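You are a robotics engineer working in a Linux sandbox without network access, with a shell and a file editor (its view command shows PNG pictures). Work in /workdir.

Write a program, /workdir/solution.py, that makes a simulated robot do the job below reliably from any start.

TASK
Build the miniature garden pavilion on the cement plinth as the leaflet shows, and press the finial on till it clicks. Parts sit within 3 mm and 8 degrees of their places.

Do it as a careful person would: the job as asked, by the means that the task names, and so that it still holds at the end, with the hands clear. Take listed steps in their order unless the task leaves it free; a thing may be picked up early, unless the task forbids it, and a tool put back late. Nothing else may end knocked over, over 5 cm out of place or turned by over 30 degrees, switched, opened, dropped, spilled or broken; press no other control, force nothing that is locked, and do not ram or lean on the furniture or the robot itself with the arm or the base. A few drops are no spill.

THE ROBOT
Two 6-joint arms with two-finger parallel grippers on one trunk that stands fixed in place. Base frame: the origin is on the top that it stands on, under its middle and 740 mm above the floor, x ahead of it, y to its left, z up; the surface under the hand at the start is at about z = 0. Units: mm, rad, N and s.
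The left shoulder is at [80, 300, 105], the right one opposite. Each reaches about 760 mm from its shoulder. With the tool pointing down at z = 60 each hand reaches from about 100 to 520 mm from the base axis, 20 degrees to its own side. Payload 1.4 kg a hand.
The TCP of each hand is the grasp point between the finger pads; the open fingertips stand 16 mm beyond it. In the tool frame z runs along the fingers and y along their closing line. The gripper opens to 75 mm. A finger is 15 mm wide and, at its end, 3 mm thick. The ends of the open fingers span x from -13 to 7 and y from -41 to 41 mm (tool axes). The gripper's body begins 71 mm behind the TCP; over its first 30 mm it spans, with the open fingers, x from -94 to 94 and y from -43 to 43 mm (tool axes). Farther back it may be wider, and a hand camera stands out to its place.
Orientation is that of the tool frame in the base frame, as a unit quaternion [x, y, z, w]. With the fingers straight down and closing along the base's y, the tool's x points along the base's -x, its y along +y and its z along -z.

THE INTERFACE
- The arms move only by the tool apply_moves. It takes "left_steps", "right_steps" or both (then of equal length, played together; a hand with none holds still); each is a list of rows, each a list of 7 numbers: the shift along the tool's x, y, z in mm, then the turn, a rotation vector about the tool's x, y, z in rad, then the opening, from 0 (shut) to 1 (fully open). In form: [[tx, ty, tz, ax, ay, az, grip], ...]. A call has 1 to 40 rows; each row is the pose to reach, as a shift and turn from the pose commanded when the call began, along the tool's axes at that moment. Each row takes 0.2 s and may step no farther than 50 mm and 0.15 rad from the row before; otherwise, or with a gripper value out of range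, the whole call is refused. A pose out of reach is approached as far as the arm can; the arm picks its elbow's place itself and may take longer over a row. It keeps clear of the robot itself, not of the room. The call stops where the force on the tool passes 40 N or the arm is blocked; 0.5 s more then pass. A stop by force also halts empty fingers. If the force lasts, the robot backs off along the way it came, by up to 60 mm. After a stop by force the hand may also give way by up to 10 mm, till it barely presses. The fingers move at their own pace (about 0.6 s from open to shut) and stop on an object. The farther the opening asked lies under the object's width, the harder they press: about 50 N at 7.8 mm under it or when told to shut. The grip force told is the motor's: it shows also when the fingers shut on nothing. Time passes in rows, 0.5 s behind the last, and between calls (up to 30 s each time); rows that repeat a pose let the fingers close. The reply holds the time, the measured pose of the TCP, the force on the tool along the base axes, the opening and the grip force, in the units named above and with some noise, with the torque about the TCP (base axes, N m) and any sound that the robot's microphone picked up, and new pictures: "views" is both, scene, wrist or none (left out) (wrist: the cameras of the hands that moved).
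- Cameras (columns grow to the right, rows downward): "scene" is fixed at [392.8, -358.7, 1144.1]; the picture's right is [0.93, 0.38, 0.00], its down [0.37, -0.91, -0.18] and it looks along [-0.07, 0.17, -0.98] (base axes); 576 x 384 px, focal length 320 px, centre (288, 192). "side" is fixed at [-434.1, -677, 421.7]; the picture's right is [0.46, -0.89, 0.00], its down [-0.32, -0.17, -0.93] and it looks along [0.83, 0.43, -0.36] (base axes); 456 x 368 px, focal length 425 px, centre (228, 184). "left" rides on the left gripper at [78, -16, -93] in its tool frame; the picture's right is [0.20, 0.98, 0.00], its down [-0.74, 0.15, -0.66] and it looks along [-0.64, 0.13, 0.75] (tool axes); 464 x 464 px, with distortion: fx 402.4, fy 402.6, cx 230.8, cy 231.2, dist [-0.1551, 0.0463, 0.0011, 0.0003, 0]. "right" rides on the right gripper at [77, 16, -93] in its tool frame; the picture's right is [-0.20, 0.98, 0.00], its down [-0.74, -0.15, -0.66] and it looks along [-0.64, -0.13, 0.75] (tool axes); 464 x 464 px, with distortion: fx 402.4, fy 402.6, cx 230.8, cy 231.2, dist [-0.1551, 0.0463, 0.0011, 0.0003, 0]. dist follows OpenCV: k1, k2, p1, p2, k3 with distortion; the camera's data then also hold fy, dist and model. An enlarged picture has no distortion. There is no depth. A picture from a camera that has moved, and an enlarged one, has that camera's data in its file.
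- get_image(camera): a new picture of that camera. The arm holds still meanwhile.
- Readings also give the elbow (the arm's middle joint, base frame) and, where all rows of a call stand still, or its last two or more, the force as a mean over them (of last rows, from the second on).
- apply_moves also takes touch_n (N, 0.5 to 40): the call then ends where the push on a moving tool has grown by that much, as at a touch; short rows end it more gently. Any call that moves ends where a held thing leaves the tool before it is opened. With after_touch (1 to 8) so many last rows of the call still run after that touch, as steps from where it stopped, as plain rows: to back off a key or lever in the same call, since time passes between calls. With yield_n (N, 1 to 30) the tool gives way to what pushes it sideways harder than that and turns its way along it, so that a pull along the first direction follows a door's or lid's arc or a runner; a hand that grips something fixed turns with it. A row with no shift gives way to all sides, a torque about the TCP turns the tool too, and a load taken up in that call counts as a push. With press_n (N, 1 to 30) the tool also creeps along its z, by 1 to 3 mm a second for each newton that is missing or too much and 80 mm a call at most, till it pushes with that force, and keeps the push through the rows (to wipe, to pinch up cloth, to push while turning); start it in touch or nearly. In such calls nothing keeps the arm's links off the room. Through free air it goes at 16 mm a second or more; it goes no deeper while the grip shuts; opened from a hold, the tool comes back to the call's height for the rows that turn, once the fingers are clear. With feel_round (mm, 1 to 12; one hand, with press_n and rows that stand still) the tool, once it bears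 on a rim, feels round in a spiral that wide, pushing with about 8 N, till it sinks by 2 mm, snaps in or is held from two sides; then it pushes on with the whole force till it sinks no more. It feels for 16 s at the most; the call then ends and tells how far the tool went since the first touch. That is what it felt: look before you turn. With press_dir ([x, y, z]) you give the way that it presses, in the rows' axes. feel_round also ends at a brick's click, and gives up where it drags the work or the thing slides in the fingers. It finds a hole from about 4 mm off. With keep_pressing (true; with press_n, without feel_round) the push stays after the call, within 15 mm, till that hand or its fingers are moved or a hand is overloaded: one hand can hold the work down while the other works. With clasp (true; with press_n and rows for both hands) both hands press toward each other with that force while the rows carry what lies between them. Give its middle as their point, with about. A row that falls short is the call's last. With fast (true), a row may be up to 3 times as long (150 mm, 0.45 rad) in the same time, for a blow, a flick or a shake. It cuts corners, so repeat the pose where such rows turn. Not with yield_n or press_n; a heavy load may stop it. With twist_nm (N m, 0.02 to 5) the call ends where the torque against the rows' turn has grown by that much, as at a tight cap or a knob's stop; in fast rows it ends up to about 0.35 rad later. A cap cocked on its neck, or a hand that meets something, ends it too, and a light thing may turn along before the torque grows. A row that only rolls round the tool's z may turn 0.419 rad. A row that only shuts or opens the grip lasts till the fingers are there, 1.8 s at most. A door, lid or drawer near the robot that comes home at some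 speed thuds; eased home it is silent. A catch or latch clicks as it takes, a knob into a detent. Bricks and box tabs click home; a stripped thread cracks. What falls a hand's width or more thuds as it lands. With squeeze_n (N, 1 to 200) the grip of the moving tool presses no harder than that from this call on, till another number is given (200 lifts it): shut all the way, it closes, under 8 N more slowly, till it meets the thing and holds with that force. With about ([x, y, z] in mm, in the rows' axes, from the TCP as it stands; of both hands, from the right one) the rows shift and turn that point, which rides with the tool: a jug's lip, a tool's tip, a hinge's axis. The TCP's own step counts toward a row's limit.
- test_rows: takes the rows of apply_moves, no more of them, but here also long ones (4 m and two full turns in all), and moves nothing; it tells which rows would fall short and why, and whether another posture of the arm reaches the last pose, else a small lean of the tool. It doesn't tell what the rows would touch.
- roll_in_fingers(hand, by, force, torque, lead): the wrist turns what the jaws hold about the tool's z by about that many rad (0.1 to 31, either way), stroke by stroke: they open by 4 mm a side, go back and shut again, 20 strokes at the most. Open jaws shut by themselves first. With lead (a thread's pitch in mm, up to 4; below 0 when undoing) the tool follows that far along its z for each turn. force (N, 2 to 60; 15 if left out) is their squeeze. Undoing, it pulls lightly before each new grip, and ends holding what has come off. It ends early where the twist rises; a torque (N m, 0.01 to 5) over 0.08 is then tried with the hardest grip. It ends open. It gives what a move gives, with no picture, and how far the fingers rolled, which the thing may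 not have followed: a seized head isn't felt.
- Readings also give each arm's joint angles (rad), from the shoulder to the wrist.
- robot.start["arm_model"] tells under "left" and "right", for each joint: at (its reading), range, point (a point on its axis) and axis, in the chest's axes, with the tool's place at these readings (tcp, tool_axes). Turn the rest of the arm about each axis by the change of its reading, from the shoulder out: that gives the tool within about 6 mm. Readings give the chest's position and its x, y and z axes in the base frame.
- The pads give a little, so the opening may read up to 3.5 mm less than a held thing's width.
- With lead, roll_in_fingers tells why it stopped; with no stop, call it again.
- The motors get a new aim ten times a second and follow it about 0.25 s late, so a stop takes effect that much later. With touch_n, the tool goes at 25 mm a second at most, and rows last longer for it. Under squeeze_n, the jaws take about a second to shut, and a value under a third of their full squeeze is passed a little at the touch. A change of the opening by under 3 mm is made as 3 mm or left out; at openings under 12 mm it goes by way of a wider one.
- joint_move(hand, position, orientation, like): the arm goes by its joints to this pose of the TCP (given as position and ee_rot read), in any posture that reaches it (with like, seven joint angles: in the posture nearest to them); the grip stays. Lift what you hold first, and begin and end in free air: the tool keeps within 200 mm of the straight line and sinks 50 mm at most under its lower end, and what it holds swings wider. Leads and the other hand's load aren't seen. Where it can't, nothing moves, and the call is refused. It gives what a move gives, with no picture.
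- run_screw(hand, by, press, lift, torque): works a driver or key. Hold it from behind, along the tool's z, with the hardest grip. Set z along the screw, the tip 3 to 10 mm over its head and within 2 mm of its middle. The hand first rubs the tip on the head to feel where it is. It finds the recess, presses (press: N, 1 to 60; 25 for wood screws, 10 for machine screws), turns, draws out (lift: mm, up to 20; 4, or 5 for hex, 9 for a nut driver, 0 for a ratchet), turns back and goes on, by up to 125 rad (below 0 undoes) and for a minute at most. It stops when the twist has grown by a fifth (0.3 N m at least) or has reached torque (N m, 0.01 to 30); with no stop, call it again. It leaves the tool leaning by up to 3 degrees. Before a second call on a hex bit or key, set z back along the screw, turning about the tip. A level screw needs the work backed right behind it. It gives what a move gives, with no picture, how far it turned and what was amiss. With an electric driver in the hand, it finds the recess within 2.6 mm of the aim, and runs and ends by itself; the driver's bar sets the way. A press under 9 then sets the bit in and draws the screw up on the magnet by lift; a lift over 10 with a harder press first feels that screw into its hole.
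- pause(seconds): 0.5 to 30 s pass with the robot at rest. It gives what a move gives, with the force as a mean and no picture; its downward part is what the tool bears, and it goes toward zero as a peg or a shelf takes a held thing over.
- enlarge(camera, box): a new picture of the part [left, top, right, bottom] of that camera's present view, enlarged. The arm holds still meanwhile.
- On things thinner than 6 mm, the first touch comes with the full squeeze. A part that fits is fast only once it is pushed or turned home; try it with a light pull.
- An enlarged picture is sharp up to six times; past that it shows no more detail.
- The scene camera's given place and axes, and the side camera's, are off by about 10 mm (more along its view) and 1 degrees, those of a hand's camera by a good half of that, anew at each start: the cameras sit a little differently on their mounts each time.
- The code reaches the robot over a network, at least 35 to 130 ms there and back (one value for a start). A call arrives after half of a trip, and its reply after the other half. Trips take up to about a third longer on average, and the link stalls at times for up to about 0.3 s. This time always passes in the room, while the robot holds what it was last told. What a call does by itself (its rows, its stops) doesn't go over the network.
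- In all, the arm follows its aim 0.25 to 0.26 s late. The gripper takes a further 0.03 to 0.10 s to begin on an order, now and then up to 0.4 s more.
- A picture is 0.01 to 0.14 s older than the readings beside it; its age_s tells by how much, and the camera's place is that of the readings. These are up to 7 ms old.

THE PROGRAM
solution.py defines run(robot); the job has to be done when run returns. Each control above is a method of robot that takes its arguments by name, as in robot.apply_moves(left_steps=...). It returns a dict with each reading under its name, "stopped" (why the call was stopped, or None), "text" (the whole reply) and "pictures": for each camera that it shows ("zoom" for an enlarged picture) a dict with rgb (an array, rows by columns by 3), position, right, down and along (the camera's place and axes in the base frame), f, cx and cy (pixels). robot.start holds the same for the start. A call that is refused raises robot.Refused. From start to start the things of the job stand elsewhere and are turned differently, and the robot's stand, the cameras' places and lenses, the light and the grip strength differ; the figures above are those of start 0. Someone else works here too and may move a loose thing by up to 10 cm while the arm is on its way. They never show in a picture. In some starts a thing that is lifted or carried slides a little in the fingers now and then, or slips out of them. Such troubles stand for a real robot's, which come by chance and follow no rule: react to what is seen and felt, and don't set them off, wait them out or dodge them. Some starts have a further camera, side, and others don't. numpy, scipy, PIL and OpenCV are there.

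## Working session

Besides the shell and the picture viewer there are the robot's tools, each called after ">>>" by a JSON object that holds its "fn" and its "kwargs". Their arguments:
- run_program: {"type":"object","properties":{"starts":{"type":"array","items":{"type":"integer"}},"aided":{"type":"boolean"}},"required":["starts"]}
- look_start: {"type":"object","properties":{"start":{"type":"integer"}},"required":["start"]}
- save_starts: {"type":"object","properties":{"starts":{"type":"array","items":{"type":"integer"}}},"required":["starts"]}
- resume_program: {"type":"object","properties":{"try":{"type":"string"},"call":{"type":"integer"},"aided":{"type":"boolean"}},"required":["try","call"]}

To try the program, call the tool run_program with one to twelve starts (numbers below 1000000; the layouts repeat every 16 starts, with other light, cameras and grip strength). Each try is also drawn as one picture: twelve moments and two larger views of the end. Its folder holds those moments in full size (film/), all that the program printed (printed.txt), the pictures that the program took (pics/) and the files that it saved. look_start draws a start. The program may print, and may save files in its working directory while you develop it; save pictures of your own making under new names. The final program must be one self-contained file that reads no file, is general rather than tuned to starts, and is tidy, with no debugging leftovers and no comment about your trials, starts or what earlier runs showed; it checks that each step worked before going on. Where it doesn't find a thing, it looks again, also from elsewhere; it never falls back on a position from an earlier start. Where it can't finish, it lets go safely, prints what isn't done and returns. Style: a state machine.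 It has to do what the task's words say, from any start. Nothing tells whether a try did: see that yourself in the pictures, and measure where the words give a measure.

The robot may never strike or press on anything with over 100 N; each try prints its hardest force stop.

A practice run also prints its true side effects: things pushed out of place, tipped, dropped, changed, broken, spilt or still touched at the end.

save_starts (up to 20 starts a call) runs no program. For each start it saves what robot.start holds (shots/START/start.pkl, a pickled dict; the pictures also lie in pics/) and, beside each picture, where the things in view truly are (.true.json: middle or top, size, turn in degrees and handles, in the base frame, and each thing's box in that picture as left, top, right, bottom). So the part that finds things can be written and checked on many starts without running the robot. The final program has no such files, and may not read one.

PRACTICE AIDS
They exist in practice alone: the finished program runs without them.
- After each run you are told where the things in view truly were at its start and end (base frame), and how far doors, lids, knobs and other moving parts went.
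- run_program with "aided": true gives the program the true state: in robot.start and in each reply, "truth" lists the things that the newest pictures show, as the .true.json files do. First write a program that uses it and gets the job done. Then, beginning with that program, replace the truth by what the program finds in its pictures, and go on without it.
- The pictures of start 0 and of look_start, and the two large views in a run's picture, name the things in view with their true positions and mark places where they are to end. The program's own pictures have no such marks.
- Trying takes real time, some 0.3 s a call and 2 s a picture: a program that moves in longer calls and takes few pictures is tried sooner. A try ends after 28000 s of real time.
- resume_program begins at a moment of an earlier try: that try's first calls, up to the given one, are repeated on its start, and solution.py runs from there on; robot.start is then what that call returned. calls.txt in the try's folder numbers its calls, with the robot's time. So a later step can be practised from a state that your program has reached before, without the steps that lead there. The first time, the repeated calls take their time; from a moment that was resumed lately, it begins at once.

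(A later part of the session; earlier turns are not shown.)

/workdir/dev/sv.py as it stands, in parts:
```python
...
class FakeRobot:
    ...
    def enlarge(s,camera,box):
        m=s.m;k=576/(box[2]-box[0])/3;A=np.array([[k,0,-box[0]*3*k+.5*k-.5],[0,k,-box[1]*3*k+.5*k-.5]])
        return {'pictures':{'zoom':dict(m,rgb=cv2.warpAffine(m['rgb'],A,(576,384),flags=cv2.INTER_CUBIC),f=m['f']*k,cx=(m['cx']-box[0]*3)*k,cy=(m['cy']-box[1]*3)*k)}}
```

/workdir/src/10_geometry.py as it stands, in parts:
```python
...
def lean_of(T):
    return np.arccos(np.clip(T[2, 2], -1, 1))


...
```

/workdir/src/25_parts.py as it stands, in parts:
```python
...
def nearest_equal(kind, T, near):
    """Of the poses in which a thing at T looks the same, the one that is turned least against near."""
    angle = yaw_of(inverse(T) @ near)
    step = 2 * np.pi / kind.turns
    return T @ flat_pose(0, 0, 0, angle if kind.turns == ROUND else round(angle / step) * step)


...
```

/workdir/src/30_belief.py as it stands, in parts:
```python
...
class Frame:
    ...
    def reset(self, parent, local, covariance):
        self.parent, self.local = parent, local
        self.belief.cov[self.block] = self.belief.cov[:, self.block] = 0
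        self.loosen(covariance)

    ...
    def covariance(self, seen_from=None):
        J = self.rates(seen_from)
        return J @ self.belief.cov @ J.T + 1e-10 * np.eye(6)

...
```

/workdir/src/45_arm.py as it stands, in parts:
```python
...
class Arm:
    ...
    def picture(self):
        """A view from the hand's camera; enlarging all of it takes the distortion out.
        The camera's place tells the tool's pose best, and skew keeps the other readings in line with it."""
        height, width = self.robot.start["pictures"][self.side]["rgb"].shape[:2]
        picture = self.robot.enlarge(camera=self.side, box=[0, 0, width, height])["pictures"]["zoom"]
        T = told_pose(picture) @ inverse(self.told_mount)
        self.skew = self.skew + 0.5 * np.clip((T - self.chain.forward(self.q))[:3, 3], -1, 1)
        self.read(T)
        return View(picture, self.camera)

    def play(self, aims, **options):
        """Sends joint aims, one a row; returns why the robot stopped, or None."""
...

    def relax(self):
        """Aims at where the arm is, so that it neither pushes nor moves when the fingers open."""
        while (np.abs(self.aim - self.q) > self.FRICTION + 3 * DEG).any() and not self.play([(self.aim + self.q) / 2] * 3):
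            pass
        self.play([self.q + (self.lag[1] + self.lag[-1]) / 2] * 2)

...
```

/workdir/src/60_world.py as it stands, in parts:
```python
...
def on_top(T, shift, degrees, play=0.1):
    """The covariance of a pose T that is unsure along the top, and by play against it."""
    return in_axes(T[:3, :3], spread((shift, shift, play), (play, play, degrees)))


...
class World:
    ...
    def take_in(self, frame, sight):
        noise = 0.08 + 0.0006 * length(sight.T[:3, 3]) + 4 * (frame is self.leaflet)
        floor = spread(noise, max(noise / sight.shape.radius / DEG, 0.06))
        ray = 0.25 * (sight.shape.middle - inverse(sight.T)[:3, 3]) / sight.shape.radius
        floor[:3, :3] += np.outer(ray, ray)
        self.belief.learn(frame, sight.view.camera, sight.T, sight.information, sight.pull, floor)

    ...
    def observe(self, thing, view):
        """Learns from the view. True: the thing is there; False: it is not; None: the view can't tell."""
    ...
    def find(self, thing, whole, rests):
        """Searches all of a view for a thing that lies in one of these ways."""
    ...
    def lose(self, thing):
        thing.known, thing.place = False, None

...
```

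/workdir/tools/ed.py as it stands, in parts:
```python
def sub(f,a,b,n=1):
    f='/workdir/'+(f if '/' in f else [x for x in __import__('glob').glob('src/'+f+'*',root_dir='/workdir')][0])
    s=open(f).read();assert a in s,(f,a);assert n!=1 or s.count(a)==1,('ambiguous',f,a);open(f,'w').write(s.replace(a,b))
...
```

```bash
cd /workdir && cat src/60_world.py src/70_plan.py src/75_pull.py
```

```text
# ----------------------------------------------------------------------------
# The things on the table: keeping track of them, and finding them anew.
# ----------------------------------------------------------------------------

def level_grid(low, high, cell, z):
    return np.stack(np.meshgrid(np.arange(low[0], high[0], cell), np.arange(low[1], high[1], cell), z, indexing="ij"), -1)[:, :, 0]


def on_top(T, shift, degrees, play=0.1):
    """The covariance of a pose T that is unsure along the top, and by play against it."""
    return in_axes(T[:3, :3], spread((shift, shift, play), (play, play, degrees)))


def about_pads(T, covariance):
    """A covariance given at the finger pads along the tool's axes, for a thing with the pose T in the tool."""
    A = adjoint(inverse(T) @ pose(p=PAD))
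    return A @ covariance @ A.T


class World:
    REACH = np.array([(-100.0, -900.0), (900.0, 900.0)])
    MAST = Shape().block(circle(40, n=12), 0, 900).block(circle(62, n=12), 0, 45)
    ARM_BASE = Shape().block(square(90, -20), 0, 110).block(rectangle(80, 210, -35), 0, 12)

    def __init__(self, robot):
        self.robot, self.belief = robot, Belief()
        self.arms = [Arm(robot, self.belief, side) for side in ("left", "right")]
        self.scene = Frame(self.belief, None, told_pose(robot.start["pictures"]["scene"]), spread((7, 7, 13), 0.8))
        self.leaflet, self.plinth, self.rack = [Thing(self.belief, kind) for kind in (LEAFLET, PLINTH, RACK)]
        self.parts = [Thing(self.belief, place.kind) for step in LEAFLET_STEPS for place in step]
        self.things = [self.leaflet, self.plinth, self.rack] + sorted(self.parts, key=lambda part: -part.shape.radius)
        self.fixtures = [(self.MAST, np.eye(4))] + [(self.ARM_BASE, flat_pose(*arm.chain.base[:2])) for arm in self.arms]
        self.overview, self.loaded = None, False

    def held(self, thing):
        return any(arm.held is thing for arm in self.arms)

    def top(self):
        """The corners of the table top, as far as it shows or things stand on it."""
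        if self.overview is None:
            return self.REACH
        grid = level_grid(*self.REACH, 10, 0)
        blue = cv2.morphologyEx(self.overview.at(self.overview.mask(TOP), grid), cv2.MORPH_OPEN, np.ones((7, 7))) > 0.5
        points = np.vstack([grid[blue], *(carry(thing.T, thing.shape.corners) for thing in self.things if thing.known)])
        return np.array([points.min(0)[:2], points.max(0)[:2]])

    def room(self, arm, without=(), extra=()):
        """What this arm has to keep clear of, with the other one at home."""
        bodies = [(thing.shape, thing.T) for thing in self.things if thing.known and not self.held(thing) and thing not in without]
        other = next(each for each in self.arms if each is not arm)
        (_, right), (far, left) = self.top()
        return Room(self.fixtures + bodies + list(extra), [(-380, right - 60), (far, left + 150)], other.balls(other.HOME))

    def seat(self, place):
        """A place's pose in the room, going by where the parts that hold it there have come to stand."""
        holders = [part for part in self.parts if part.place and part.kind is place.on
                   and length((part.place.T - place.T)[:2, 3]) < 75]
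        if not holders:
            return self.plinth.T @ place.T
        marks = [(0, 0, 90)] if place.on is POST else at_height(CORNERS, place.T[2, 3] - holders[0].place.T[2, 3])
        ideal = np.vstack([carry(part.place.T, marks) for part in holders])
        real = np.vstack([carry(part.local, marks) for part in holders])
        a, b = [(points - points.mean(0))[:, :2] @ [1, 1j] for points in (ideal, real)]
        fitted = flat_pose(*real.mean(0), np.angle(b @ a.conj())) @ flat_pose(*-ideal.mean(0))
        return self.plinth.T @ fitted @ place.T

    def sight(self, thing, view, covered=True):
        """The thing as it is expected in the view, with all that may hide it."""
        back, beside, before = inverse(view.camera.T), [], []
        for other in self.things * covered:
            in_line = Balls(other.middle[None], other.shape.radius).hides(thing.middle[None], view.camera.T[:3, 3], thing.shape.radius)
            if other is thing or not other.known or not in_line[0]:
                continue
            if self.held(thing) or self.held(other):
                before.append((other.shape, back @ other.T, 0.5))
            else:
                beside.append((other.shape, inverse(thing.T) @ other.T, -0.12))
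        for arm in self.arms:
            if view.camera is arm.camera:
                before.append((gripper_shape(round(arm.gap)), back @ arm.tool.T, 0.8))
            else:
                before.append((Balls(arm.balls(arm.q), 45), back, 0))
        return Sight(view, thing.shape, back @ thing.T, thing.covariance(view.camera), beside, before)

    def take_in(self, frame, sight):
        noise = 0.08 + 0.0006 * length(sight.T[:3, 3]) + 4 * (frame is self.leaflet)
        floor = spread(noise, max(noise / sight.shape.radius / DEG, 0.06))
        ray = 0.25 * (sight.shape.middle - inverse(sight.T)[:3, 3]) / sight.shape.radius
        floor[:3, :3] += np.outer(ray, ray)
        self.belief.learn(frame, sight.view.camera, sight.T, sight.information, sight.pull, floor)

    def play_of(self, thing):
        """How far a thing may have been disturbed since it was last seen."""
        if self.held(thing):
            return about_pads(thing.local, spread((4, 0.4, 4), (1.5, 7, 1.5)))
        return on_top(thing.T, 8, 5) if thing.parent is None else spread((1, 1, 2.5), 2.5)

    def observe(self, thing, view):
        """Learns from the view. True: the thing is there; False: it is not; None: the view can't tell."""
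        sight = self.sight(thing, view)
        if sight.sample() < 14:
            return None
        in_sight, play = sight.shares(thing.kind.colour)[0], self.play_of(thing)
        if sight.search().merit < 0.8:
            wide = Sight(view, thing.shape, sight.expected, sight.covariance + play, sight.beside, sight.before).search()
            if wide.merit > max(sight.merit + 0.12, 0.55) and wide.is_of(thing.kind.colour):
                thing.loosen(play)
                sight = wide
        if sight.is_of(thing.kind.colour):
            self.take_in(thing, sight)
            return True
        return False if in_sight > 0.25 else None

    def observe_fingers(self, arm, view):
        """Learns how the camera sits on the hand."""
        sight = Sight(view, gripper_shape(round(arm.gap, 1)), inverse(arm.camera.local), arm.tool.covariance(arm.camera))
        if sight.search().merit > 0.5:
            self.take_in(arm.tool, sight)

    def spots(self, kind, view):
        """Where the view shows a patch of this kind's colour and size that nothing else accounts for."""
        mask, back = view.mask(kind.colour).copy(), inverse(view.camera.T)
        taken = [carry(thing.T, thing.shape.corners) for thing in self.things
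                 if thing.known and (thing is self.leaflet or thing.kind.colour.is_like(kind.colour))]
        taken += [carry(T, solid) for shape, T in self.fixtures for solid in shape.solids]
        disc = at_height(circle(42, n=12), 0) @ back[:3, :3]
        taken += [ball + disc for arm in self.arms if view.camera is not arm.camera for ball in arm.balls(arm.q)]
        for corners in taken:
            if (carry(back, corners)[:, 2] > 10).all():
                outline = cv2.convexHull(view.project(carry(back, corners)).astype(np.int32))
                cv2.polylines(cv2.fillConvexPoly(mask, outline, 0), [outline], True, 0, 4)
        cell = max(kind.shape.radius / 8, 2.5)
        grid = level_grid(*(self.top() + (0 if kind is LEAFLET else [[25], [-25]])), cell, min(kind.shape.middle[2], 15))
        level, size = view.at(mask, grid), kind.shape.radius / cell
        score = np.subtract(*(cv2.GaussianBlur(level, (0, 0), size * k, borderType=cv2.BORDER_CONSTANT) for k in (0.65, 1.2)))
        peaks = (score == cv2.dilate(score, np.ones((int(size) + 2,) * 2))) & (score > max(0.015, 0.2 * score.max()))
        return grid[peaks][np.argsort(-score[peaks])[:6]]

    def close_up(self, view, point, radius):
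        """A sharper view of something that shows too small in the scene camera's."""
        seen = carry(inverse(view.camera.T), point)
        if view.camera is not self.scene or radius * view.f / seen[2] > 40:
            return view
        whole = self.robot.start["pictures"]["scene"]
        size = np.array(whole["rgb"].shape[1::-1])
        corner = np.clip(seen[:2] / seen[2] * whole["f"] + [whole["cx"], whole["cy"]] - size / 16, 0, size * 7 / 8)
        box = np.r_[corner, corner + size / 8].astype(int).tolist()
        return View(self.robot.enlarge(camera="scene", box=box)["pictures"]["zoom"], self.scene)

    def find(self, thing, whole, rests):
        """Searches all of a view for a thing that lies in one of these ways."""
        kind, tried = thing.kind, []
        self.lose(thing)
        for spot in self.spots(kind, whole) if rests else ():
            view, guesses = self.close_up(whole, spot, kind.shape.radius), []
            for rest in rests:
                for yaw in kind.yaws(rest):
                    T = flat_pose(*spot[:2], 0, yaw) @ rest
                    thing.reset(None, T, on_top(T, 2 + kind.shape.radius / 5, 6))
                    guesses += self.sight(thing, view, False).guesses(1)
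            for _, T in sorted(guesses, key=lambda each: -each[0])[:5]:
                thing.reset(None, view.camera.T @ T, on_top(view.camera.T @ T, 2 + kind.shape.radius / 40, 5, 1))
                sight = self.sight(thing, view).search(1, 12)
                in_sight, coloured = sight.shares(kind.colour)
                doubt = min(1, len(sight.points) / 25, in_sight / 0.5, coloured / 0.4, sight.apartness(kind.colour) / 0.5)
                tried.append((sight.merit * doubt, sight))
            if any(merit > 0.75 for merit, _ in tried):
                break
        merit, sight = max(tried, key=lambda each: each[0], default=(0, None))
        if merit > 0.5:
            self.lay(thing, whole.camera.T @ sight.T, 100, 30)
            self.take_in(thing, sight)
        return thing.known

    def lay(self, thing, T, shift, degrees):
        """Takes a thing to lie on the top, in the way that is nearest to T."""
        T, rest = max(((equal, rest) for equal in thing.kind.equals(T) for rest in thing.kind.rests), key=lambda pair: pair[0][2, :3] @ pair[1][2, :3])
        T = flat_pose(*carry(T, thing.shape.middle)[:2], 0, yaw_of(T @ inverse(rest))) @ rest
        thing.reset(None, T, on_top(T, shift, degrees, 0.1 if lean_of(rest) < 0.1 else 0.7))
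        thing.known, thing.sunk = True, 0

    def lose(self, thing):
        thing.known, thing.place = False, None

    def find_missing(self, view):
        """Searches a view for all that is missing; returns whether everything is known then."""
        for thing in self.things:
            if not thing.known and (self.loaded or thing.kind not in (POST, SCREEN, RAILING)):
                rests = thing.kind.rests[::-1] if thing.kind is FINIAL else thing.kind.rests
                if (self.find(thing, view, rests[:1]) or self.loaded and self.find(thing, view, rests[1:])) and thing is self.rack and not self.loaded:
                    self.load_rack(view)
        return all(thing.known for thing in self.things)

    def load_rack(self, view):
        """Takes the posts and panels to stand in the holder, which is turned the way that shows them."""
        def redness(T):
            return sum(view.at(view.mask(RED), carry(T @ slot.T, POST.shape.skin)).mean() for slot in RACK_SLOTS if slot.kind is POST)

        T = max(RACK.equals(self.rack.T), key=redness)
        self.rack.reset(None, T, on_top(T, 20, 3))
        self.observe(self.rack, view)
        for slot in RACK_SLOTS:
            part = next(part for part in self.parts if part.kind is slot.kind and not part.known)
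            part.reset(self.rack, slot.T, spread((0.6, 0.6, 0.3), (0.6, 0.6, 1.5)))
            part.known, part.sunk = True, slot.depth
        self.loaded = True

    def scene_view(self):
        """The scene camera's picture, enlarged piece by piece where it shows the table."""
        whole = self.robot.get_image(camera="scene")["pictures"]["scene"]
        view, tiles = View(whole, self.scene), []
        pixels = view.project(carry(inverse(self.scene.T), level_grid(*self.top(), 20, 30))).reshape(-1, 2)
        step = view.size // 3
        for corner in np.unique(pixels[view.contains(pixels)] // step, axis=0) * step:
            box = np.r_[np.maximum(corner - 3, 0), np.minimum(corner + step + 3, view.size)]
            tiles.append(self.robot.enlarge(camera="scene", box=box.astype(int).tolist())["pictures"]["zoom"])
        return View(mosaic(whole, tiles, 3), self.scene)


# ----------------------------------------------------------------------------
# Choosing the hand and the grasp that take a part to its place.
# ----------------------------------------------------------------------------

PICK_PLAY, PUT_PLAY = 22, 11


class Errand:
    """One pick and one put. pick: the tool's pose in the part's frame; put: the part's pose at the end.
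    place: None for a stop on the table top. drop: how far the part is left to slide down by itself."""

    def __init__(self, cost, arm, part, grasp, pick, put, place=None, drop=0.0):
        self.cost, self.arm, self.part, self.grasp, self.place, self.drop = cost, arm, part, grasp, place, drop
        self.pick, self.put, self.attempts = inverse(part.T) @ pick, put @ inverse(grasp.T), 0


def pick_costs(world, arm, part):
    """For each grasp: what it costs to take the part by it, and the tool's pose for that."""
    grasps = grasps_of(part.kind)
    if world.held(part):
        costs = np.where((grasps == nearest_grasp(part)) & (arm.held is part), 4.0, np.inf)
        return costs, np.array([part.T @ grasp.T for grasp in grasps])
    costs, tools = grasp_costs(arm, world.room(arm), part.kind, part.T, grasps, part.sunk + 4, PICK_PLAY)
    return costs + [grasp.cost for grasp in grasps], tools


def nearest_grasp(part):
    """The grasp that is most like the way in which a held part sits in the fingers."""
    pads = pose(p=PAD)
    return min(grasps_of(part.kind), key=lambda grasp: length(gap(pads, part.local @ grasp.T @ pads) * [1, 1, 1, 40, 40, 40]))


def put_costs(world, arm, place, built=()):
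    """For each grasp: what it costs to put a part in this place, the tool's pose there and the drop that is left."""
    options = []
    for drop in (0, 15, 30, 45, 60) if place.depth > 50 else (0, 4) if place.depth > 10 else (0,):
        T = shifted(world.seat(place), Z * drop)
        room = world.room(arm, extra=[(place.kind.shape, T)] + [(other.kind.shape, world.seat(other)) for other in built])
        costs, tools = grasp_costs(arm, room, place.kind, T, grasps_of(place.kind), place.depth + 5 - drop, PUT_PLAY)
        options.append((costs + drop / 20 + 0.3 * (drop > 0), tools, np.full(len(costs), drop)))
    best = np.argmin([costs for costs, _, _ in options], 0)
    return [np.array(each)[best, np.arange(len(best))] for each in zip(*options)]


def hardest_first(world, places):
    """The place that would be hardest to reach once the others are filled."""
    def cost(place):
        others = [other for other in places if other is not place]
        return min(np.min(put_costs(world, arm, place, others)[0] + [grasp.cost for grasp in grasps_of(place.kind)]) for arm in world.arms)

    return max(places, key=cost) if len(places) > 1 else places[0]


def plan(world, place, parts, shunned):
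    """The best errand that brings one of these parts to the place, or at least nearer to it; None if there is none."""
    grasps = grasps_of(place.kind)
    puts = {arm: put_costs(world, arm, place) for arm in world.arms}
    picks = {(arm, part): pick_costs(world, arm, part) for arm in world.arms for part in parts}
    errands = []
    for (arm, part), (costs, tools) in picks.items():
        dislike = [sum(3 / (1 + abs(grasp.tilt - other.tilt) / 10) for hand, other in shunned if hand is arm) for grasp in grasps]
        costs += np.array(dislike) * (2 if world.held(part) else 1)
        k = np.argmin(costs + puts[arm][0])
        errands.append(Errand(costs[k] + puts[arm][0][k], arm, part, grasps[k], tools[k], puts[arm][1][k], place, puts[arm][2][k]))
    best = min(errands, key=lambda errand: errand.cost)
    if best.cost > 13:
        part = min(parts, key=lambda part: min(picks[arm, part][0].min() for arm in world.arms))
        errands += stopovers(world, part, {arm: picks[arm, part] for arm in world.arms}, puts)
    return min((errand for errand in errands if np.isfinite(errand.cost)), key=lambda errand: errand.cost, default=None)


def stopovers(world, part, picks, puts):
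    """Errands that set a part down on the top where it can be taken anew, by either hand, as its place needs it."""
    kind, grasps, random = part.kind, grasps_of(part.kind), np.random.default_rng(0)
    rooms = {arm: world.room(arm, without=[part]) for arm in world.arms}
    ring = at_height(np.vstack([circle(kind.shape.radius * k + 15) for k in (0, 0.5, 1)]), 6)

    def best_grasp(T, costs, play):
        options = []
        for arm in world.arms:
            some = [k for k in np.argsort(costs[arm])[:12] if np.isfinite(costs[arm][k])]
            there, tools = grasp_costs(arm, rooms[arm], kind, T, grasps[some], 4, play)
            options += [(costs[arm][k] + cost, arm, k, tool) for k, cost, tool in zip(some, there, tools)]
        return min(options, key=lambda option: option[0], default=(np.inf,))

    errands, onward_costs = [], {arm: puts[arm][0] + [grasp.cost for grasp in grasps] for arm in world.arms}
    for spot in random.uniform(*(world.top() + [[130], [-130]]), (500, 2)):
        rest = kind.rests[random.integers(len(kind.rests)) * (lean_of(part.T) > 0.5)]
        T = flat_pose(*spot, 0, random.uniform(0, 2 * np.pi)) @ rest
        if len(errands) < 25 and rooms[world.arms[0]].freedom(ring + [*spot, 0], 0):
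            onward = best_grasp(T, onward_costs, PICK_PLAY)[0]
            cost, *way = best_grasp(T, {arm: picks[arm][0] for arm in world.arms}, PUT_PLAY) if np.isfinite(onward) else (np.inf,)
            if np.isfinite(cost):
                arm, k, tool = way
                errands.append(Errand(cost + onward + 2 + 8 * (kind in (SCREEN, RAILING)), arm, part, grasps[k], picks[arm][1][k], tool))
    return errands


# ----------------------------------------------------------------------------
# A panel that stands square across the arm's reach, and far, can't be put in.
# Then the empty plinth is drawn a little nearer and turned, by its sockets.
# ----------------------------------------------------------------------------

PLINTH_MIDDLE = flat_pose(0, -15)
MOST_SHIFT, MOST_TURN = 42.0, 26 * DEG


def panel_cost(world, picks):
    """What the hardest panel costs with the plinth where it is believed to be."""
    posts, panels = LEAFLET_STEPS[2], LEAFLET_STEPS[3] + LEAFLET_STEPS[4]
    return max(min(np.min(picks[arm, place.kind] + put_costs(world, arm, place, posts)[0]) for arm in world.arms) for place in panels)


def panel_picks(world):
    return {(arm, kind): np.min([pick_costs(world, arm, part)[0] for part in world.parts if part.kind is kind], 0)
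            for arm in world.arms for kind in (SCREEN, RAILING)}


def plinth_fits(room, middles):
    """Whether the plinth is clear of other things with its middle at each of these poses."""
    corners = rectangle(164, 194)
    outline = at_height(np.linspace(corners, np.roll(corners, 1, 0), 20).reshape(-1, 2), 6)
    return room.freedom(carry(middles, outline), 1) > 0


def better_stand(world):
    """A pose for the plinth's middle, close to the present one, at which all panels can be put in; None if this one will do."""
    plinth, picks = world.plinth, panel_picks(world)
    here, room = plinth.local, world.room(world.arms[0], without=[plinth])
    options = [(panel_cost(world, picks) - 3, None)]
    if options[0][0] > 11:
        inward = min((arm.chain.base - plinth.middle for arm in world.arms), key=length) * [1, 1, 0]
        for shift, degrees in ((shift, degrees) for shift in (15, 34) for degrees in (-23, -15, 0, 15, 23)):
            middle = shifted(here @ PLINTH_MIDDLE @ flat_pose(0, 0, 0, degrees * DEG), unit(inward) * shift)
            if plinth_fits(room, middle):
                plinth.local = middle @ inverse(PLINTH_MIDDLE)
                options.append((panel_cost(world, picks) + shift / 40 + abs(degrees) / 20, middle))
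        plinth.local = here
    return min(options, key=lambda option: option[0])[1]


def dragged(middles, socket, way, steps=6):
    """The poses that the plinth's middle passes through as a socket, given from that middle, is drawn along a way."""
    passed = []
    for _ in range(steps):
        arm = (middles[..., :3, :3] @ socket[..., None])[..., 0] * [1, 1, 0]
        angle = np.cross(arm, way / steps)[..., 2] / (SLIDING_RADIUS ** 2 + (arm ** 2).sum(-1))
        middles = pose(spin(Z, angle) @ middles[..., :3, :3], middles[..., :3, 3] + way / steps - angle[..., None] * np.cross(Z, arm))
        passed.append(middles)
    return np.stack(passed, -3)


SLIDING_RADIUS = 95.0


class Pull:
    """One pull on the plinth with shut fingers. pick: the tool's pose in the plinth's frame, just over a socket."""

    def __init__(self, arm, part, pick, way):
        self.arm, self.part, self.pick, self.way = arm, part, pick, way


def plan_pull(world, origin, goal):
    """The first of the two pulls that bring the plinth's middle nearest to goal without straying far from origin."""
    plinth, pulls = world.plinth, []
    for corner in at_height(CORNERS, TIER + 4):
        R = tool_axes(np.arange(4)[:, None] * np.pi / 2, np.arange(0, 31, 10) * DEG).reshape(-1, 3, 3)
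        picks = pose(R, corner - R @ (16 * Z))
        costs = np.array([approach_costs(arm, world.room(arm), plinth.T @ picks, 4, 0) for arm in world.arms]) - 8 * R[:, 2, 2]
        side, k = np.unravel_index(costs.argmin(), costs.shape)
        arm, ways = world.arms[side], np.vstack([at_height(circle(r, n=16), 0) for r in (12, 24, 36, 50)])
        ends = arm.solve(shifted((plinth.T @ picks[k])[None].repeat(len(ways), 0), ways - 11 * Z))
        free = np.isfinite(costs.min() + arm.chain.strain(ends))
        free[free] = np.isfinite(world.room(arm, without=[plinth]).cost(arm, ends[free], 0))
        pulls += [(Pull(arm, plinth, picks[k], way), corner - PLINTH_MIDDLE[:3, 3]) for way in ways[free]]
    if not pulls:
        return None

    def apart(A, B):
        return np.linalg.norm(A[..., :2, 3] - B[:2, 3], axis=-1), np.arccos(np.clip(A[..., :3, 0] @ B[:3, 0], -1, 1))

    def miss(middles):
        shift, angle = apart(middles, goal)
        return np.hypot(shift, 200 * angle)

    sockets, ways = np.array([socket for _, socket in pulls]), np.array([pull.way for pull, _ in pulls])
    first = dragged((plinth.T @ PLINTH_MIDDLE)[None].repeat(len(pulls), 0), sockets, ways)
    second = dragged(first[:, -1:].repeat(len(pulls), 1), sockets, ways, 3)[:, :, -1]
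    shift, angle = apart(first[:, -1], origin)
    allowed = plinth_fits(world.room(world.arms[0], without=[plinth]), first).all(1) & (shift < MOST_SHIFT) & (angle < MOST_TURN)
    scores = np.where(allowed, np.minimum(miss(first[:, -1]), miss(second).min(1) + 4) + 0.3 * miss(first[:, -1]), np.inf)
    return pulls[scores.argmin()][0] if scores.min() < 1.3 * miss(plinth.T @ PLINTH_MIDDLE) - 3 else None
```

```bash
cd /workdir && cat dev/spy.py dev/p23.py tools/build.sh tools/ed.py tools/log.sh dev/ck.py dev/t_plan.py dev/t_drag.py; ls runs
```

```text
# ---- development only: logs, overlays, checkpoints ----
import re,pickle,time,traceback,os,glob
_LOG=open('dev.txt','w');_N=[0];_T0=time.time();_SEEN=[];_U=[0];_C=[0];_LAST=[None];_SIGHTS=[]
def _say(*a): print(f'{time.time()-_T0:4.0f}',*a,file=_LOG,flush=True)
def _r(v,n=1): return ' '.join(f'{x:.{n}f}' for x in np.ravel(v)).join('()')
def _g(d): return _r(np.r_[d[:3],d[3:]/DEG])
def _wrap(cls,name,after=None,before=None):
    if not hasattr(cls,name): return
    f=getattr(cls,name)
    def g(s,*a,**k):
        c=before(s,*a,**k) if before else None
        r=f(s,*a,**k)
        if after: after(s,r,c,*a,**k)
        return r
    g.__name__=name;setattr(cls,name,g)
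def _flush():
    if not _SEEN: return
    v=_SEEN[0][0].view;k=1.5 if v.size[0]<500 else 1;im=cv2.resize(v.rgb[:,:,::-1].copy(),None,fx=k,fy=k,interpolation=cv2.INTER_CUBIC)
    for s,col in _SEEN:
        s=Sight(s.view,s.shape,s.T,s.covariance,s.beside,s.before)
        if s.sample(3/k):
            p=np.clip(np.round((s.pixels()+.5)*k-.5),0,np.array(im.shape[1::-1])-1).astype(int);im[p[:,1],p[:,0]]=col
    cv2.imwrite(f'v{v.n:03d}.jpg',im,[1,88]);_SEEN.clear()
def _mark(s,col):
    if _SEEN and _SEEN[0][0].view is not s.view: _flush()
    _SEEN.append((s,col))
def _vinit(s,r,c,*a):
    _N[0]+=1;s.n=_N[0]
    if _KEEP and s.size[0]<600: cv2.imwrite(f'r{s.n:03d}.jpg',s.rgb[:,:,::-1],[1,97,cv2.IMWRITE_JPEG_SAMPLING_FACTOR,cv2.IMWRITE_JPEG_SAMPLING_FACTOR_444])
_KEEP=True
_wrap(View,'__init__',_vinit)
def _pic(a,v,c):
    d=gap(a.chain.forward(c),a.chain.forward(a.q))
    if length(d[:3])>.8: _say('     picture moved',_g(d))
    v.arm=dict(side=a.side,q=a.q,aim=a.aim,held=a.held and a.held.kind.name,mount=a.told_mount,F=a.reply[a.side+'_contact_force'],gap=a.gap)
_wrap(Arm,'picture',_pic,lambda a:a.q)
def _srch(s,r,c,*a): _LAST[0]=s
_wrap(Sight,'search',_srch)
def _note(name,s,ok): _SIGHTS.append(dict(name=name,ok=ok,n=s.view.n,f=s.view.f,centre=s.view.centre,T=s.T,expected=s.expected,cov=s.covariance,beside=list(s.beside),before=list(s.before),merit=s.merit,camera=s.view.camera.T,info=s.information,pull=s.pull,arm=getattr(s.view,'arm',None)))
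def _took(w,r,c,f,s):
    name=getattr(getattr(f,'kind',0),'name','fingers');_note(name,s,True)
    _mark(s,(0,255,0));_say(f'    v{s.view.n}',name,f'm{s.merit:.2f} n{len(s.points)} s{s.strain:.0f}',_g(gap(s.expected,s.T)))
_wrap(World,'take_in',_took)
def _obs(w,r,c,t,v,*a):
    if r is not True and _LAST[0] is not c: s=_LAST[0];_note(t.kind.name,s,False);_mark(s,(255,0,255));_say(f'    v{v.n}',t.kind.name,r,f'm{s.merit:.2f} n{len(s.points)}',_r(s.shares(t.kind.colour),2))
_wrap(World,'observe',_obs,lambda w,t,v,*a:_LAST[0])
_wrap(World,'find',lambda w,r,c,t,v,*a:_say('   find',t.kind.name,r,_r(t.middle) if r else '',f'yaw {yaw_of(t.T)/DEG:.0f} lean {lean_of(t.T)/DEG:.0f}' if r else ''))
def _registry():
    R={}
    for n,k in globals().items():
        if isinstance(k,Kind):
            R[n]=k;R[n+'.shape']=k.shape
            for i,g in enumerate(grasps_of(k)): R[f'{n}.g{i}']=g
        elif isinstance(k,Colour): R[n]=k
    for i,p in enumerate(p for s in LEAFLET_STEPS for p in s): R[f'place{i}']=p
    return R
_REG=_registry();_IDS={id(v):k for k,v in _REG.items()}
class _P(pickle.Pickler):
    def persistent_id(s,o):
        if isinstance(o,_Robot): return 'robot'
        if isinstance(o,View): return 'none'
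        if isinstance(o,type) and o.__module__==Job.__module__: return 'class:'+o.__name__
        return _IDS.get(id(o))
    def reducer_override(s,o):
        if not isinstance(o,type) and type(o).__module__==Job.__module__ and hasattr(o,'__dict__') and not callable(o):
            import copyreg
            return copyreg._reconstructor,(type(o),object,None),{k:({a:b for a,b in v.items() if a!='pictures'} if k=='reply' else v) for k,v in o.__dict__.items()}
        return NotImplemented
class _Un(pickle.Unpickler):
    def persistent_load(s,p): return s.robot if p=='robot' else None if p=='none' else globals()[p[6:]] if p.startswith('class:') else _REG.get(p)
def _state(n):
    def f(s,*a):
        _say(f'[{n}] t={max(x.reply["t"] for x in s.world.arms):.0f} call={_C[0]}')
        if n in _STATES:
            with open(f'ck{_C[0]:04d}_{n}.pkl','wb') as o: _P(o).dump((s,_N[0],s.robot.first,s.world.top()))
    return f
_STATES='fold_arms survey sweep calibrate choose pick bring set_down check press recover finish pull_plinth inspect'.split()
for _n in _STATES: _wrap(Job,_n,None,_state(_n))
def _chosen(s,r,c):
    e=s.errand
    if e and r.__name__=='pick': _say('  errand',e.part.kind.name,e.arm.side,'tilt',e.grasp.tilt,'hold',_r(carry(e.grasp.T,PAD)),'cost',round(e.cost,1),'drop',e.drop,'place',_r(e.place.T[:3,3]) if e.place else None)
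_wrap(Job,'choose',_chosen)
_wrap(Job,'calibrate',lambda s,r,c:_say('  offsets',_r(s.errand.arm.joints.terms/DEG,2),'stand',_g(gap(np.eye(4),s.errand.arm.stand.local)),'hand',_g(gap(np.eye(4),s.errand.arm.hand.local)),'mount',_g(gap(s.errand.arm.told_mount,s.errand.arm.camera.local))))
def _F(arm): return 'F'+_r(arm.reply[arm.side+'_contact_force'])
def _where(n): return lambda s,r,c:_say(f'  {n} ->{r.__name__} call={_C[0]}',_g(gap(s.over_rim(0),s.errand.part.T)),_F(s.errand.arm),f'runups {_U[0]-c} miss {s.miss:.1f}' if n=='hover' else '')
for _n in 'hover dip seek sink'.split(): _wrap(Job,_n,_where(_n),lambda s:_U[0])
def _ru(a,r,c,goal,*x): _U[0]+=1;_say('     runup',_r((a.q-goal)/DEG,2),_r(a.tool.T[:3,3]-a.tool_at(goal)[:3,3]))
_wrap(Arm,'run_up',_ru)
_wrap(Job,'reach',lambda s,r,c:_say('  around',_g(s.pad_offset()),'runups',_U[0]-c),lambda s:_U[0])
_wrap(Job,'check',lambda s,r,c:_say('  checked',_g(gap(s.errand.place.T,s.errand.part.local)),'at',_r(s.errand.part.middle)))
_wrap(Arm,'grip',lambda a,r,c,o,*x:_say('  grip',o,a.gap))
class _Robot:
    def __init__(s,r): s.r=r;s.start=r.start;s.first=r.start;s.Refused=r.Refused
    def __getattr__(s,n):
        f=getattr(s.r,n)
        def g(**k):
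            r=f(**k);_C[0]+=1
            extra={a:b for a,b in r.items() if a not in s.start and a not in('truth','taken','stopped') and not a.endswith(('mean force',)) and not any(w in a for w in('joints allow','of its own','stopped in'))}
            if re.search('sound|click|thud|hear',r.get('text','')): _say('  SOUND',[l for l in r['text'].split('\n') if re.search('sound|click|thud|hear',l)])
            if r.get('stopped') or extra: _say('  !!',n,r.get('stopped'),extra)
            return r
        return g
def _dump():
    for s in _SIGHTS:
        for k in 'beside','before': s[k]=[(_IDS.get(id(a)) or (a.solids if isinstance(a,Shape) else (a.centres,a.radius)),T,h) for a,T,h in s[k]]
    pickle.dump(_SIGHTS,open('sights.pkl','wb'))
def _resumed(robot):
    """The job of the checkpoint named in /workdir/resume.txt, and the state to go on with."""
    name=open('/workdir/resume.txt').read().strip();u=_Un(open(name,'rb'));u.robot=robot
    job,_N[0],robot.first,top=u.load();robot.start=robot.first;_C[0]=int(name.split('ck')[-1][:4]);state=name.split('ck')[-1][5:-4]
    job.world.top=lambda:top;_IDS[id(job.world.top)]='none'
    new=Job(robot)
    for a,b in [(job,new),(job.world,new.world),*zip(job.world.arms,new.world.arms)]:
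        for k,v in b.__dict__.items(): a.__dict__.setdefault(k,v)
    return job,state
def run(robot):
    spy=_Robot(robot)
    if robot.start['t']>0:
        job,state=_resumed(spy)
        job.fold_arms=(lambda:_probe(job)) if '_probe' in globals() else getattr(job,state);_IDS[id(job.fold_arms)]='none'
    else: job=Job(spy);pickle.dump({k:v for k,v in robot.start.items() if k!='pictures'},open('start.pkl','wb'))
    try: job.run()
    except Exception: _say(traceback.format_exc());raise
    finally: _flush();_dump();_say('END',_C[0],'calls',job.troubles,'troubles')
def _probe(job):
    e=job.errand;arm=e.arm;part=e.part
    s=job.bring
    while s!=job.release: s=s()
    arm.relax();q0=arm.q;T0=part.T
    J=arm.chain.jacobian(q0+arm.joints.offsets,part.T[:3,3]+Z*8)
    push=-J[2]/arm.STIFFNESS;_say('push deg/N',_r(push/DEG,3),_r(q0/DEG));base=arm.aim;corr=np.zeros(6)
    for F in range(3,37,3):
        st=arm.play([base+F*push+corr]*3)
        d=J@(arm.q-q0)
        _say(F,'moved',_g(d),_F(arm),_r(arm.reply[arm.side+'_ft_torque'],2),'corr',_r(corr/DEG),st)
        if F%9==0: job.look_at_seat()
        if 'click' in arm.reply['text'] or st: _say(arm.reply['text']);break
        d[2]=0;corr-=0.7*np.linalg.solve(J,d)
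    job.look_at_seat()
    arm.play(np.linspace(arm.aim,base,8)[1:]);_say('back',_g(J@(arm.q-q0)),_F(arm))
    return job.release
#!/bin/bash
cd /workdir; cat src/[0-9]*.py "$@" > solution.py; python3 -m py_compile solution.py
def sub(f,a,b,n=1):
    f='/workdir/'+(f if '/' in f else [x for x in __import__('glob').glob('src/'+f+'*',root_dir='/workdir')][0])
    s=open(f).read();assert a in s,(f,a);assert n!=1 or s.count(a)==1,('ambiguous',f,a);open(f,'w').write(s.replace(a,b))
def between(f,a,b,new):
    f='/workdir/'+(f if '/' in f else [x for x in __import__('glob').glob('src/'+f+'*',root_dir='/workdir')][0])
    s=open(f).read();i=s.index(a);j=s.index(b,i+1) if b else len(s);open(f,'w').write(s[:i]+new+s[j:])
#!/bin/bash
# brief log of a run: tools/log.sh RUN [from-pattern]
f=$(ls -d /workdir/runs/$1* | tail -1); grep -vE "^ *[0-9]+     v[0-9]+ .* m[0-9.]+ n[0-9]+ s|runup \(|picture moved|\[(bring|pick|check|choose)\]|  grip [1-9]" $f/dev.txt | sed -n "/${2:-offsets}/,\$p" | sed "s|  *| |g" | cut -c1-${3:-170}
from core import *
import os,types,re
def load(path):
    """offline: the job of a checkpoint"""
    src=open('/workdir/dev/spy.py').read().replace("open('dev.txt','w')","sys.stdout")
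    import core
    g=vars(core)
    if '_Un' not in g: exec(src,g);g['_KEEP']=False
    path=glob.glob('/workdir/runs/'+path+'*')[0]
    robot=types.SimpleNamespace(Refused=KeyError)
    u=g['_Un'](open(path,'rb'));u.robot=robot
    job,n,first,top=u.load();robot.start=robot.first=first;job.world.top=lambda:top
    return job
from sv import *
M=pickle.load(open('mosaics.pkl','rb'))
LEAF.update({0:(569,193,-107),1:(645,275,-91),2:(647,157,-89),4:(605,158,-89),5:(639,263,-91),6:(626,226,-88),7:(644,223,-90),8:(648,144,-91),9:(625,101,-91),10:(657,532,-89),11:(630,136,-90),13:(663,256,-88),15:(630,140,-89)})
def world(n):
    s=survey(n);w=World(FakeRobot(s['start'],M[n][0]));w.scene.reset(None,M[n][1],spread(1,.1));w.overview=View(M[n][0],w.scene)
    top=w.top();top[1,0]=745;w.top=lambda:top
    for a in w.arms: a.read(a.chain.forward(a.HOME))
    for k,T in layout(n):
        t=next(t for t in w.things if t.kind is k and not t.known);w.lay(t,T,1,1)
        if k in(POST,SCREEN,RAILING): t.reset(None,T,spread(1,1))
    for t in w.parts:
        if t.kind in(POST,SCREEN,RAILING): t.hang_on(w.rack);t.sunk=12
    return w
if __name__=='__main__':
  for n in map(int,sys.argv[1:]):
    t0=time.time();w=world(n);out=[]
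    for step in LEAFLET_STEPS:
        todo=list(step)
        while todo:
            pl=hardest_first(w,todo);todo.remove(pl);parts=[p for p in w.parts if p.kind is pl.kind and p.known and not p.place]
            if not parts: continue
            txt=pl.kind.name.split()[-1][:4]
            for k in range(3):
                e=plan(w,pl,parts,[])
                if e is None: txt+=':***';part=parts[0];break
                txt+=f':{e.arm.side[0]}{e.grasp.tilt}/{e.cost:.0f}'+(f'd{e.drop}' if e.drop else '');part=e.part
                if e.place: break
                w.lay(part,e.put,1,1)
            part.reset(w.plinth,pl.T,spread(1,1));part.place=pl;out.append(txt)
    print(n,' '.join(out),f'{time.time()-t0:.0f}s',flush=True)
from t_plan import *
for n in map(int,sys.argv[1:]):
    w=world(n);P=w.plinth.T
    for step in LEAFLET_STEPS[:3]:
        for pl in step:
            c=[p for p in w.parts if p.kind is pl.kind and p.known and not p.place]
            if c: c[0].reset(w.plinth,pl.T,spread(1,1));c[0].place=pl
    panels=LEAFLET_STEPS[3]+LEAFLET_STEPS[4]
    picks={(a,k):np.min([pick_costs(w,a,p)[0] for p in w.parts if p.kind is k],0) for a in w.arms for k in(SCREEN,RAILING)}
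    base=min((a.chain.base for a in w.arms),key=lambda b:length(b-P[:3,3]));d=unit((base-P[:3,3])*[1,1,0])
    print('layout',n,length((base-P[:3,3])[:2]).__round__())
    for s in(0,20,40):
        row=[]
        for r in(-24,-12,0,12,24):
            w.plinth.reset(None,shifted(P@flat_pose(0,-15,0,r*DEG)@flat_pose(0,15),d*s),spread(1,1));cs=[]
            for pl in panels:
                pc={a:put_costs(w,a,pl,panels[:1] if pl is not panels[0] else ()) for a in w.arms}
                cs.append(min((picks[a,pl.kind]+pc[a][0]).min() for a in w.arms))
            row.append('/'.join(f'{c:.0f}' for c in cs))
        print('  ',s,row,flush=True)
002_start1
003_start1
004_start1
005_start1
006_start13
007_start13
008_start13
009_start13
010_start13
011_start13
012_start0
013_start17
013_start18
013_start19
013_start20
013_start21
013_start22
013_start23
013_start24
014_start25
014_start26
014_start27
014_start28
014_start29
014_start30
014_start31
015_start13
016_start13
017_start13
018_start17
018_start29
019_start29
020_start29
021_start17
021_start29
022_start18
022_start29
023_start18
023_start19
024_start19
```

```bash
cd /workdir && grep -E "False|None" runs/023_start19/dev.txt | grep -v "!!" | sed 's|  *| |g' | head -40; grep -E "^ *[0-9]+ +(dip|sink|hover|checked|errand)" runs/023_start19/dev.txt | tail -12 | sed 's|  *| |g'; tail -32 runs/024_start19/dev.txt | sed 's|  *| |g' | cut -c1-200
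```

```text
 37 errand step block right tilt 20 hold (0.0 7.0 12.0) cost 11.8 drop 0.0 place None
 526 sink ->release call=560 (3.0 0.7 -8.4 -0.0 -0.2 0.2) F(3.0 1.9 5.4) 
 530 checked (0.0 -0.5 -0.1 -0.1 -0.2 0.5) at (322.4 82.1 145.8)
 531 errand small roof right tilt 40 hold (0.0 0.0 35.0) cost 7.6 drop 0 place (0.0 0.0 173.0)
 579 hover ->dip call=615 (-1.4 0.2 4.0 0.3 -0.5 0.1) F(0.3 -1.1 0.8) runups 7 miss 1.2
 582 dip ->sink call=617 (-1.1 -0.0 -5.4 -0.8 0.2 0.2) F(0.9 -0.4 1.5) 
 585 sink ->release call=619 (-0.3 2.3 -6.9 -0.0 -0.1 1.1) F(3.0 2.7 3.9) 
 589 checked (-0.1 -0.2 -1.4 -0.2 -0.7 0.4) at (322.5 82.8 196.0)
 589 errand finial right tilt 60 hold (0.0 0.0 8.5) cost 10.6 drop 0 place (0.0 0.0 213.0)
 628 hover ->dip call=665 (-0.1 -0.7 4.5 0.2 -0.6 -0.6) F(0.1 -0.7 0.5) runups 3 miss 0.8
 630 dip ->sink call=667 (0.3 -0.1 -4.5 -1.1 -0.1 -0.6) F(1.1 0.3 1.5) 
 635 sink ->release call=669 (0.7 0.6 -7.3 0.3 -0.8 -0.5) F(0.1 2.7 3.9) 
 639 checked (-0.7 0.8 -1.7 0.2 0.0 0.0) at (324.6 84.0 224.7)
 509 v248 small roof m0.61 n145 s7 (-0.2 0.4 -1.3 -5.7 -1.1 -2.8)
 509 v248 finial m0.69 n30 s0 (-0.0 -0.0 -0.0 0.0 -0.0 -0.0)
 510 12 moved (-0.1 1.1 -2.7 -0.2 -0.1 0.1) F(-0.3 1.3 11.5) (-0.02 -0.05 0.00) corr (-0.1 -0.3 0.6 -0.6 0.0 0.3) None
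 512 15 moved (-0.2 1.0 -3.5 -0.2 -0.1 -0.1) F(-0.9 -0.8 12.0) (0.03 -0.10 0.08) corr (-0.2 -0.5 0.8 -0.6 -0.0 0.4) None
 513 18 moved (0.1 0.6 -4.6 0.0 -0.3 -0.1) F(-1.8 -1.4 15.2) (-0.01 -0.09 0.05) corr (-0.3 -0.8 1.2 -0.9 -0.3 0.3) None
 514 v249 small roof False m0.54 n141 (0.93 0.89)
 514 v249 finial m0.74 n29 s0 (0.0 -0.0 0.0 0.0 -0.0 -0.0)
 516 21 moved (-0.1 0.2 -5.3 -0.0 -0.2 -0.2) F(-1.7 -0.6 16.7) (0.02 -0.16 0.03) corr (-0.4 -0.8 1.1 -0.7 -0.5 0.3) None
 517 24 moved (-0.2 0.1 -10.4 -0.8 0.0 -0.2) F(-2.3 -1.1 19.8) (0.04 -0.16 0.03) corr (-0.5 -0.9 1.1 -0.7 -0.8 0.2) None
 519 SOUND ['heard: snap']
 519 !! apply_moves None {'heard': 'snap'}
 519 27 moved (-0.0 -0.1 -13.2 -0.7 -0.0 -0.1) F(-1.8 1.0 22.3) (-0.13 -0.15 -0.04) corr (-0.6 -1.3 1.8 -1.5 -1.1 0.2) None
 519 v250 small roof False m0.37 n194 (0.95 0.33)
 520 v250 finial m0.70 n29 s0 (0.0 -0.0 -0.0 0.0 -0.0 -0.0)
 522 30 moved (-0.1 -0.6 -13.7 -0.8 -0.0 -0.2) F(-2.2 1.4 25.6) (-0.11 -0.17 0.00) corr (-0.7 -1.7 2.4 -2.1 -1.4 0.3) None
 524 33 moved (0.2 -0.3 -14.3 -0.6 -0.2 -0.0) F(-2.1 1.9 27.9) (-0.15 -0.22 -0.12) corr (-0.8 -2.0 3.0 -2.8 -1.7 0.3) None
 525 36 moved (0.0 -0.2 -14.9 -0.6 -0.3 -0.0) F(-2.8 1.4 30.8) (-0.18 -0.21 -0.06) corr (-0.8 -2.2 3.2 -3.1 -1.9 0.5) None
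 526 v251 small roof False m0.25 n192 (0.96 0.72)
 526 v251 finial m0.72 n29 s0 (-0.0 0.0 -0.0 0.0 -0.0 0.0)
 527 v252 small roof False m0.36 n193 (0.95 0.29)
 527 v252 finial m0.78 n29 s0 (0.0 0.0 -0.0 0.0 -0.0 0.0)
 531 SOUND ['heard: pop']
 531 !! apply_moves None {'heard': 'pop'}
 531 back (0.2 -2.7 0.8 0.6 -0.2 -0.5) F(-1.6 -3.7 -2.4)
 534 grip 26 25.5
 535 [check] t=1131 call=695
 535 v253 finial m0.52 n45 s1 (0.3 -0.4 0.8 0.6 0.2 -0.0)
 535 checked (-1.3 5.3 -1.4 -0.4 0.4 -0.0) at (329.6 84.2 223.5)
 535 [choose] t=1131 call=696
 535 [press] t=1131 call=696
 535 [finish] t=1131 call=696
 537 END 697 calls 0 troubles
```

```bash
cd /workdir && cp -r src old/src_024 && PYTHONPATH=tools python3 - <<'EOF'
from ed import *
# --- arm
sub('45','''    def relax(self):''','''    def strive(self, goal):
        """One step toward a posture against a load: the aim moves on by most of what is missing."""
        return self.play(self.aim + 0.8 * (goal - self.q) * np.array([[1 / 3], [2 / 3], [1], [1]]))

    def relax(self):''')
sub('45','''        picture = self.robot.enlarge(camera=self.side, box=[0, 0, width, height])["pictures"]["zoom"]
''','''        reply = self.robot.enlarge(camera=self.side, box=[0, 0, width, height])
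        picture, self.heard = reply["pictures"]["zoom"], self.heard + str(reply.get("heard") or "")
''')
# --- world
sub('60','''        kind, tried = thing.kind, []
        self.lose(thing)
''','''        kind, tried = thing.kind, []
        self.lose(thing)
        last = thing.parent, thing.local, thing.covariance(thing.parent)
''')
sub('60','''            self.take_in(thing, sight)
        return thing.known
''','''            self.take_in(thing, sight)
        else:
            thing.reset(*last)
        return thing.known
''')
sub('60','''    def lose(self, thing):
        thing.known, thing.place = False, None

''','''    def lose(self, thing):
        thing.known, thing.place = False, None

    def review(self, view):
        """Checks all that lies loose. The plinth and the holder, which may be covered, count as moved only if they show elsewhere."""
        for thing in self.things:
            if thing.known and thing.parent is None and self.observe(thing, view) is False:
                self.lose(thing)
                if thing in (self.plinth, self.rack):
                    self.refind(thing, view)
                    thing.known = True

    def refind(self, thing, view):
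        """Searches a view for a thing that has been shoved, but not turned over."""
        before = thing.T
        if self.find(thing, view, [min(thing.kind.rests, key=lambda rest: abs(lean_of(rest) - lean_of(before)))]):
            thing.reset(None, nearest_equal(thing.kind, thing.T, before), on_top(thing.T, 100, 30, 0.5))
            self.observe_at(thing, view)
        return thing.known

''')
EOF
grep -n "find(" src/*.py
```

```text
src/60_world.py:152:    def find(self, thing, whole, rests):
src/60_world.py:196:                    self.refind(thing, view)
src/60_world.py:199:    def refind(self, thing, view):
src/60_world.py:202:        if self.find(thing, view, [min(thing.kind.rests, key=lambda rest: abs(lean_of(rest) - lean_of(before)))]):
src/60_world.py:212:                if (self.find(thing, view, rests[:1]) or self.loaded and self.find(thing, view, rests[1:])) and thing is self.rack and not self.loaded:
src/80_job.py:170:            seen = world.find(part, self.view, [min(part.kind.rests, key=lambda rest: abs(lean_of(rest) - lean_of(planned)))])
```

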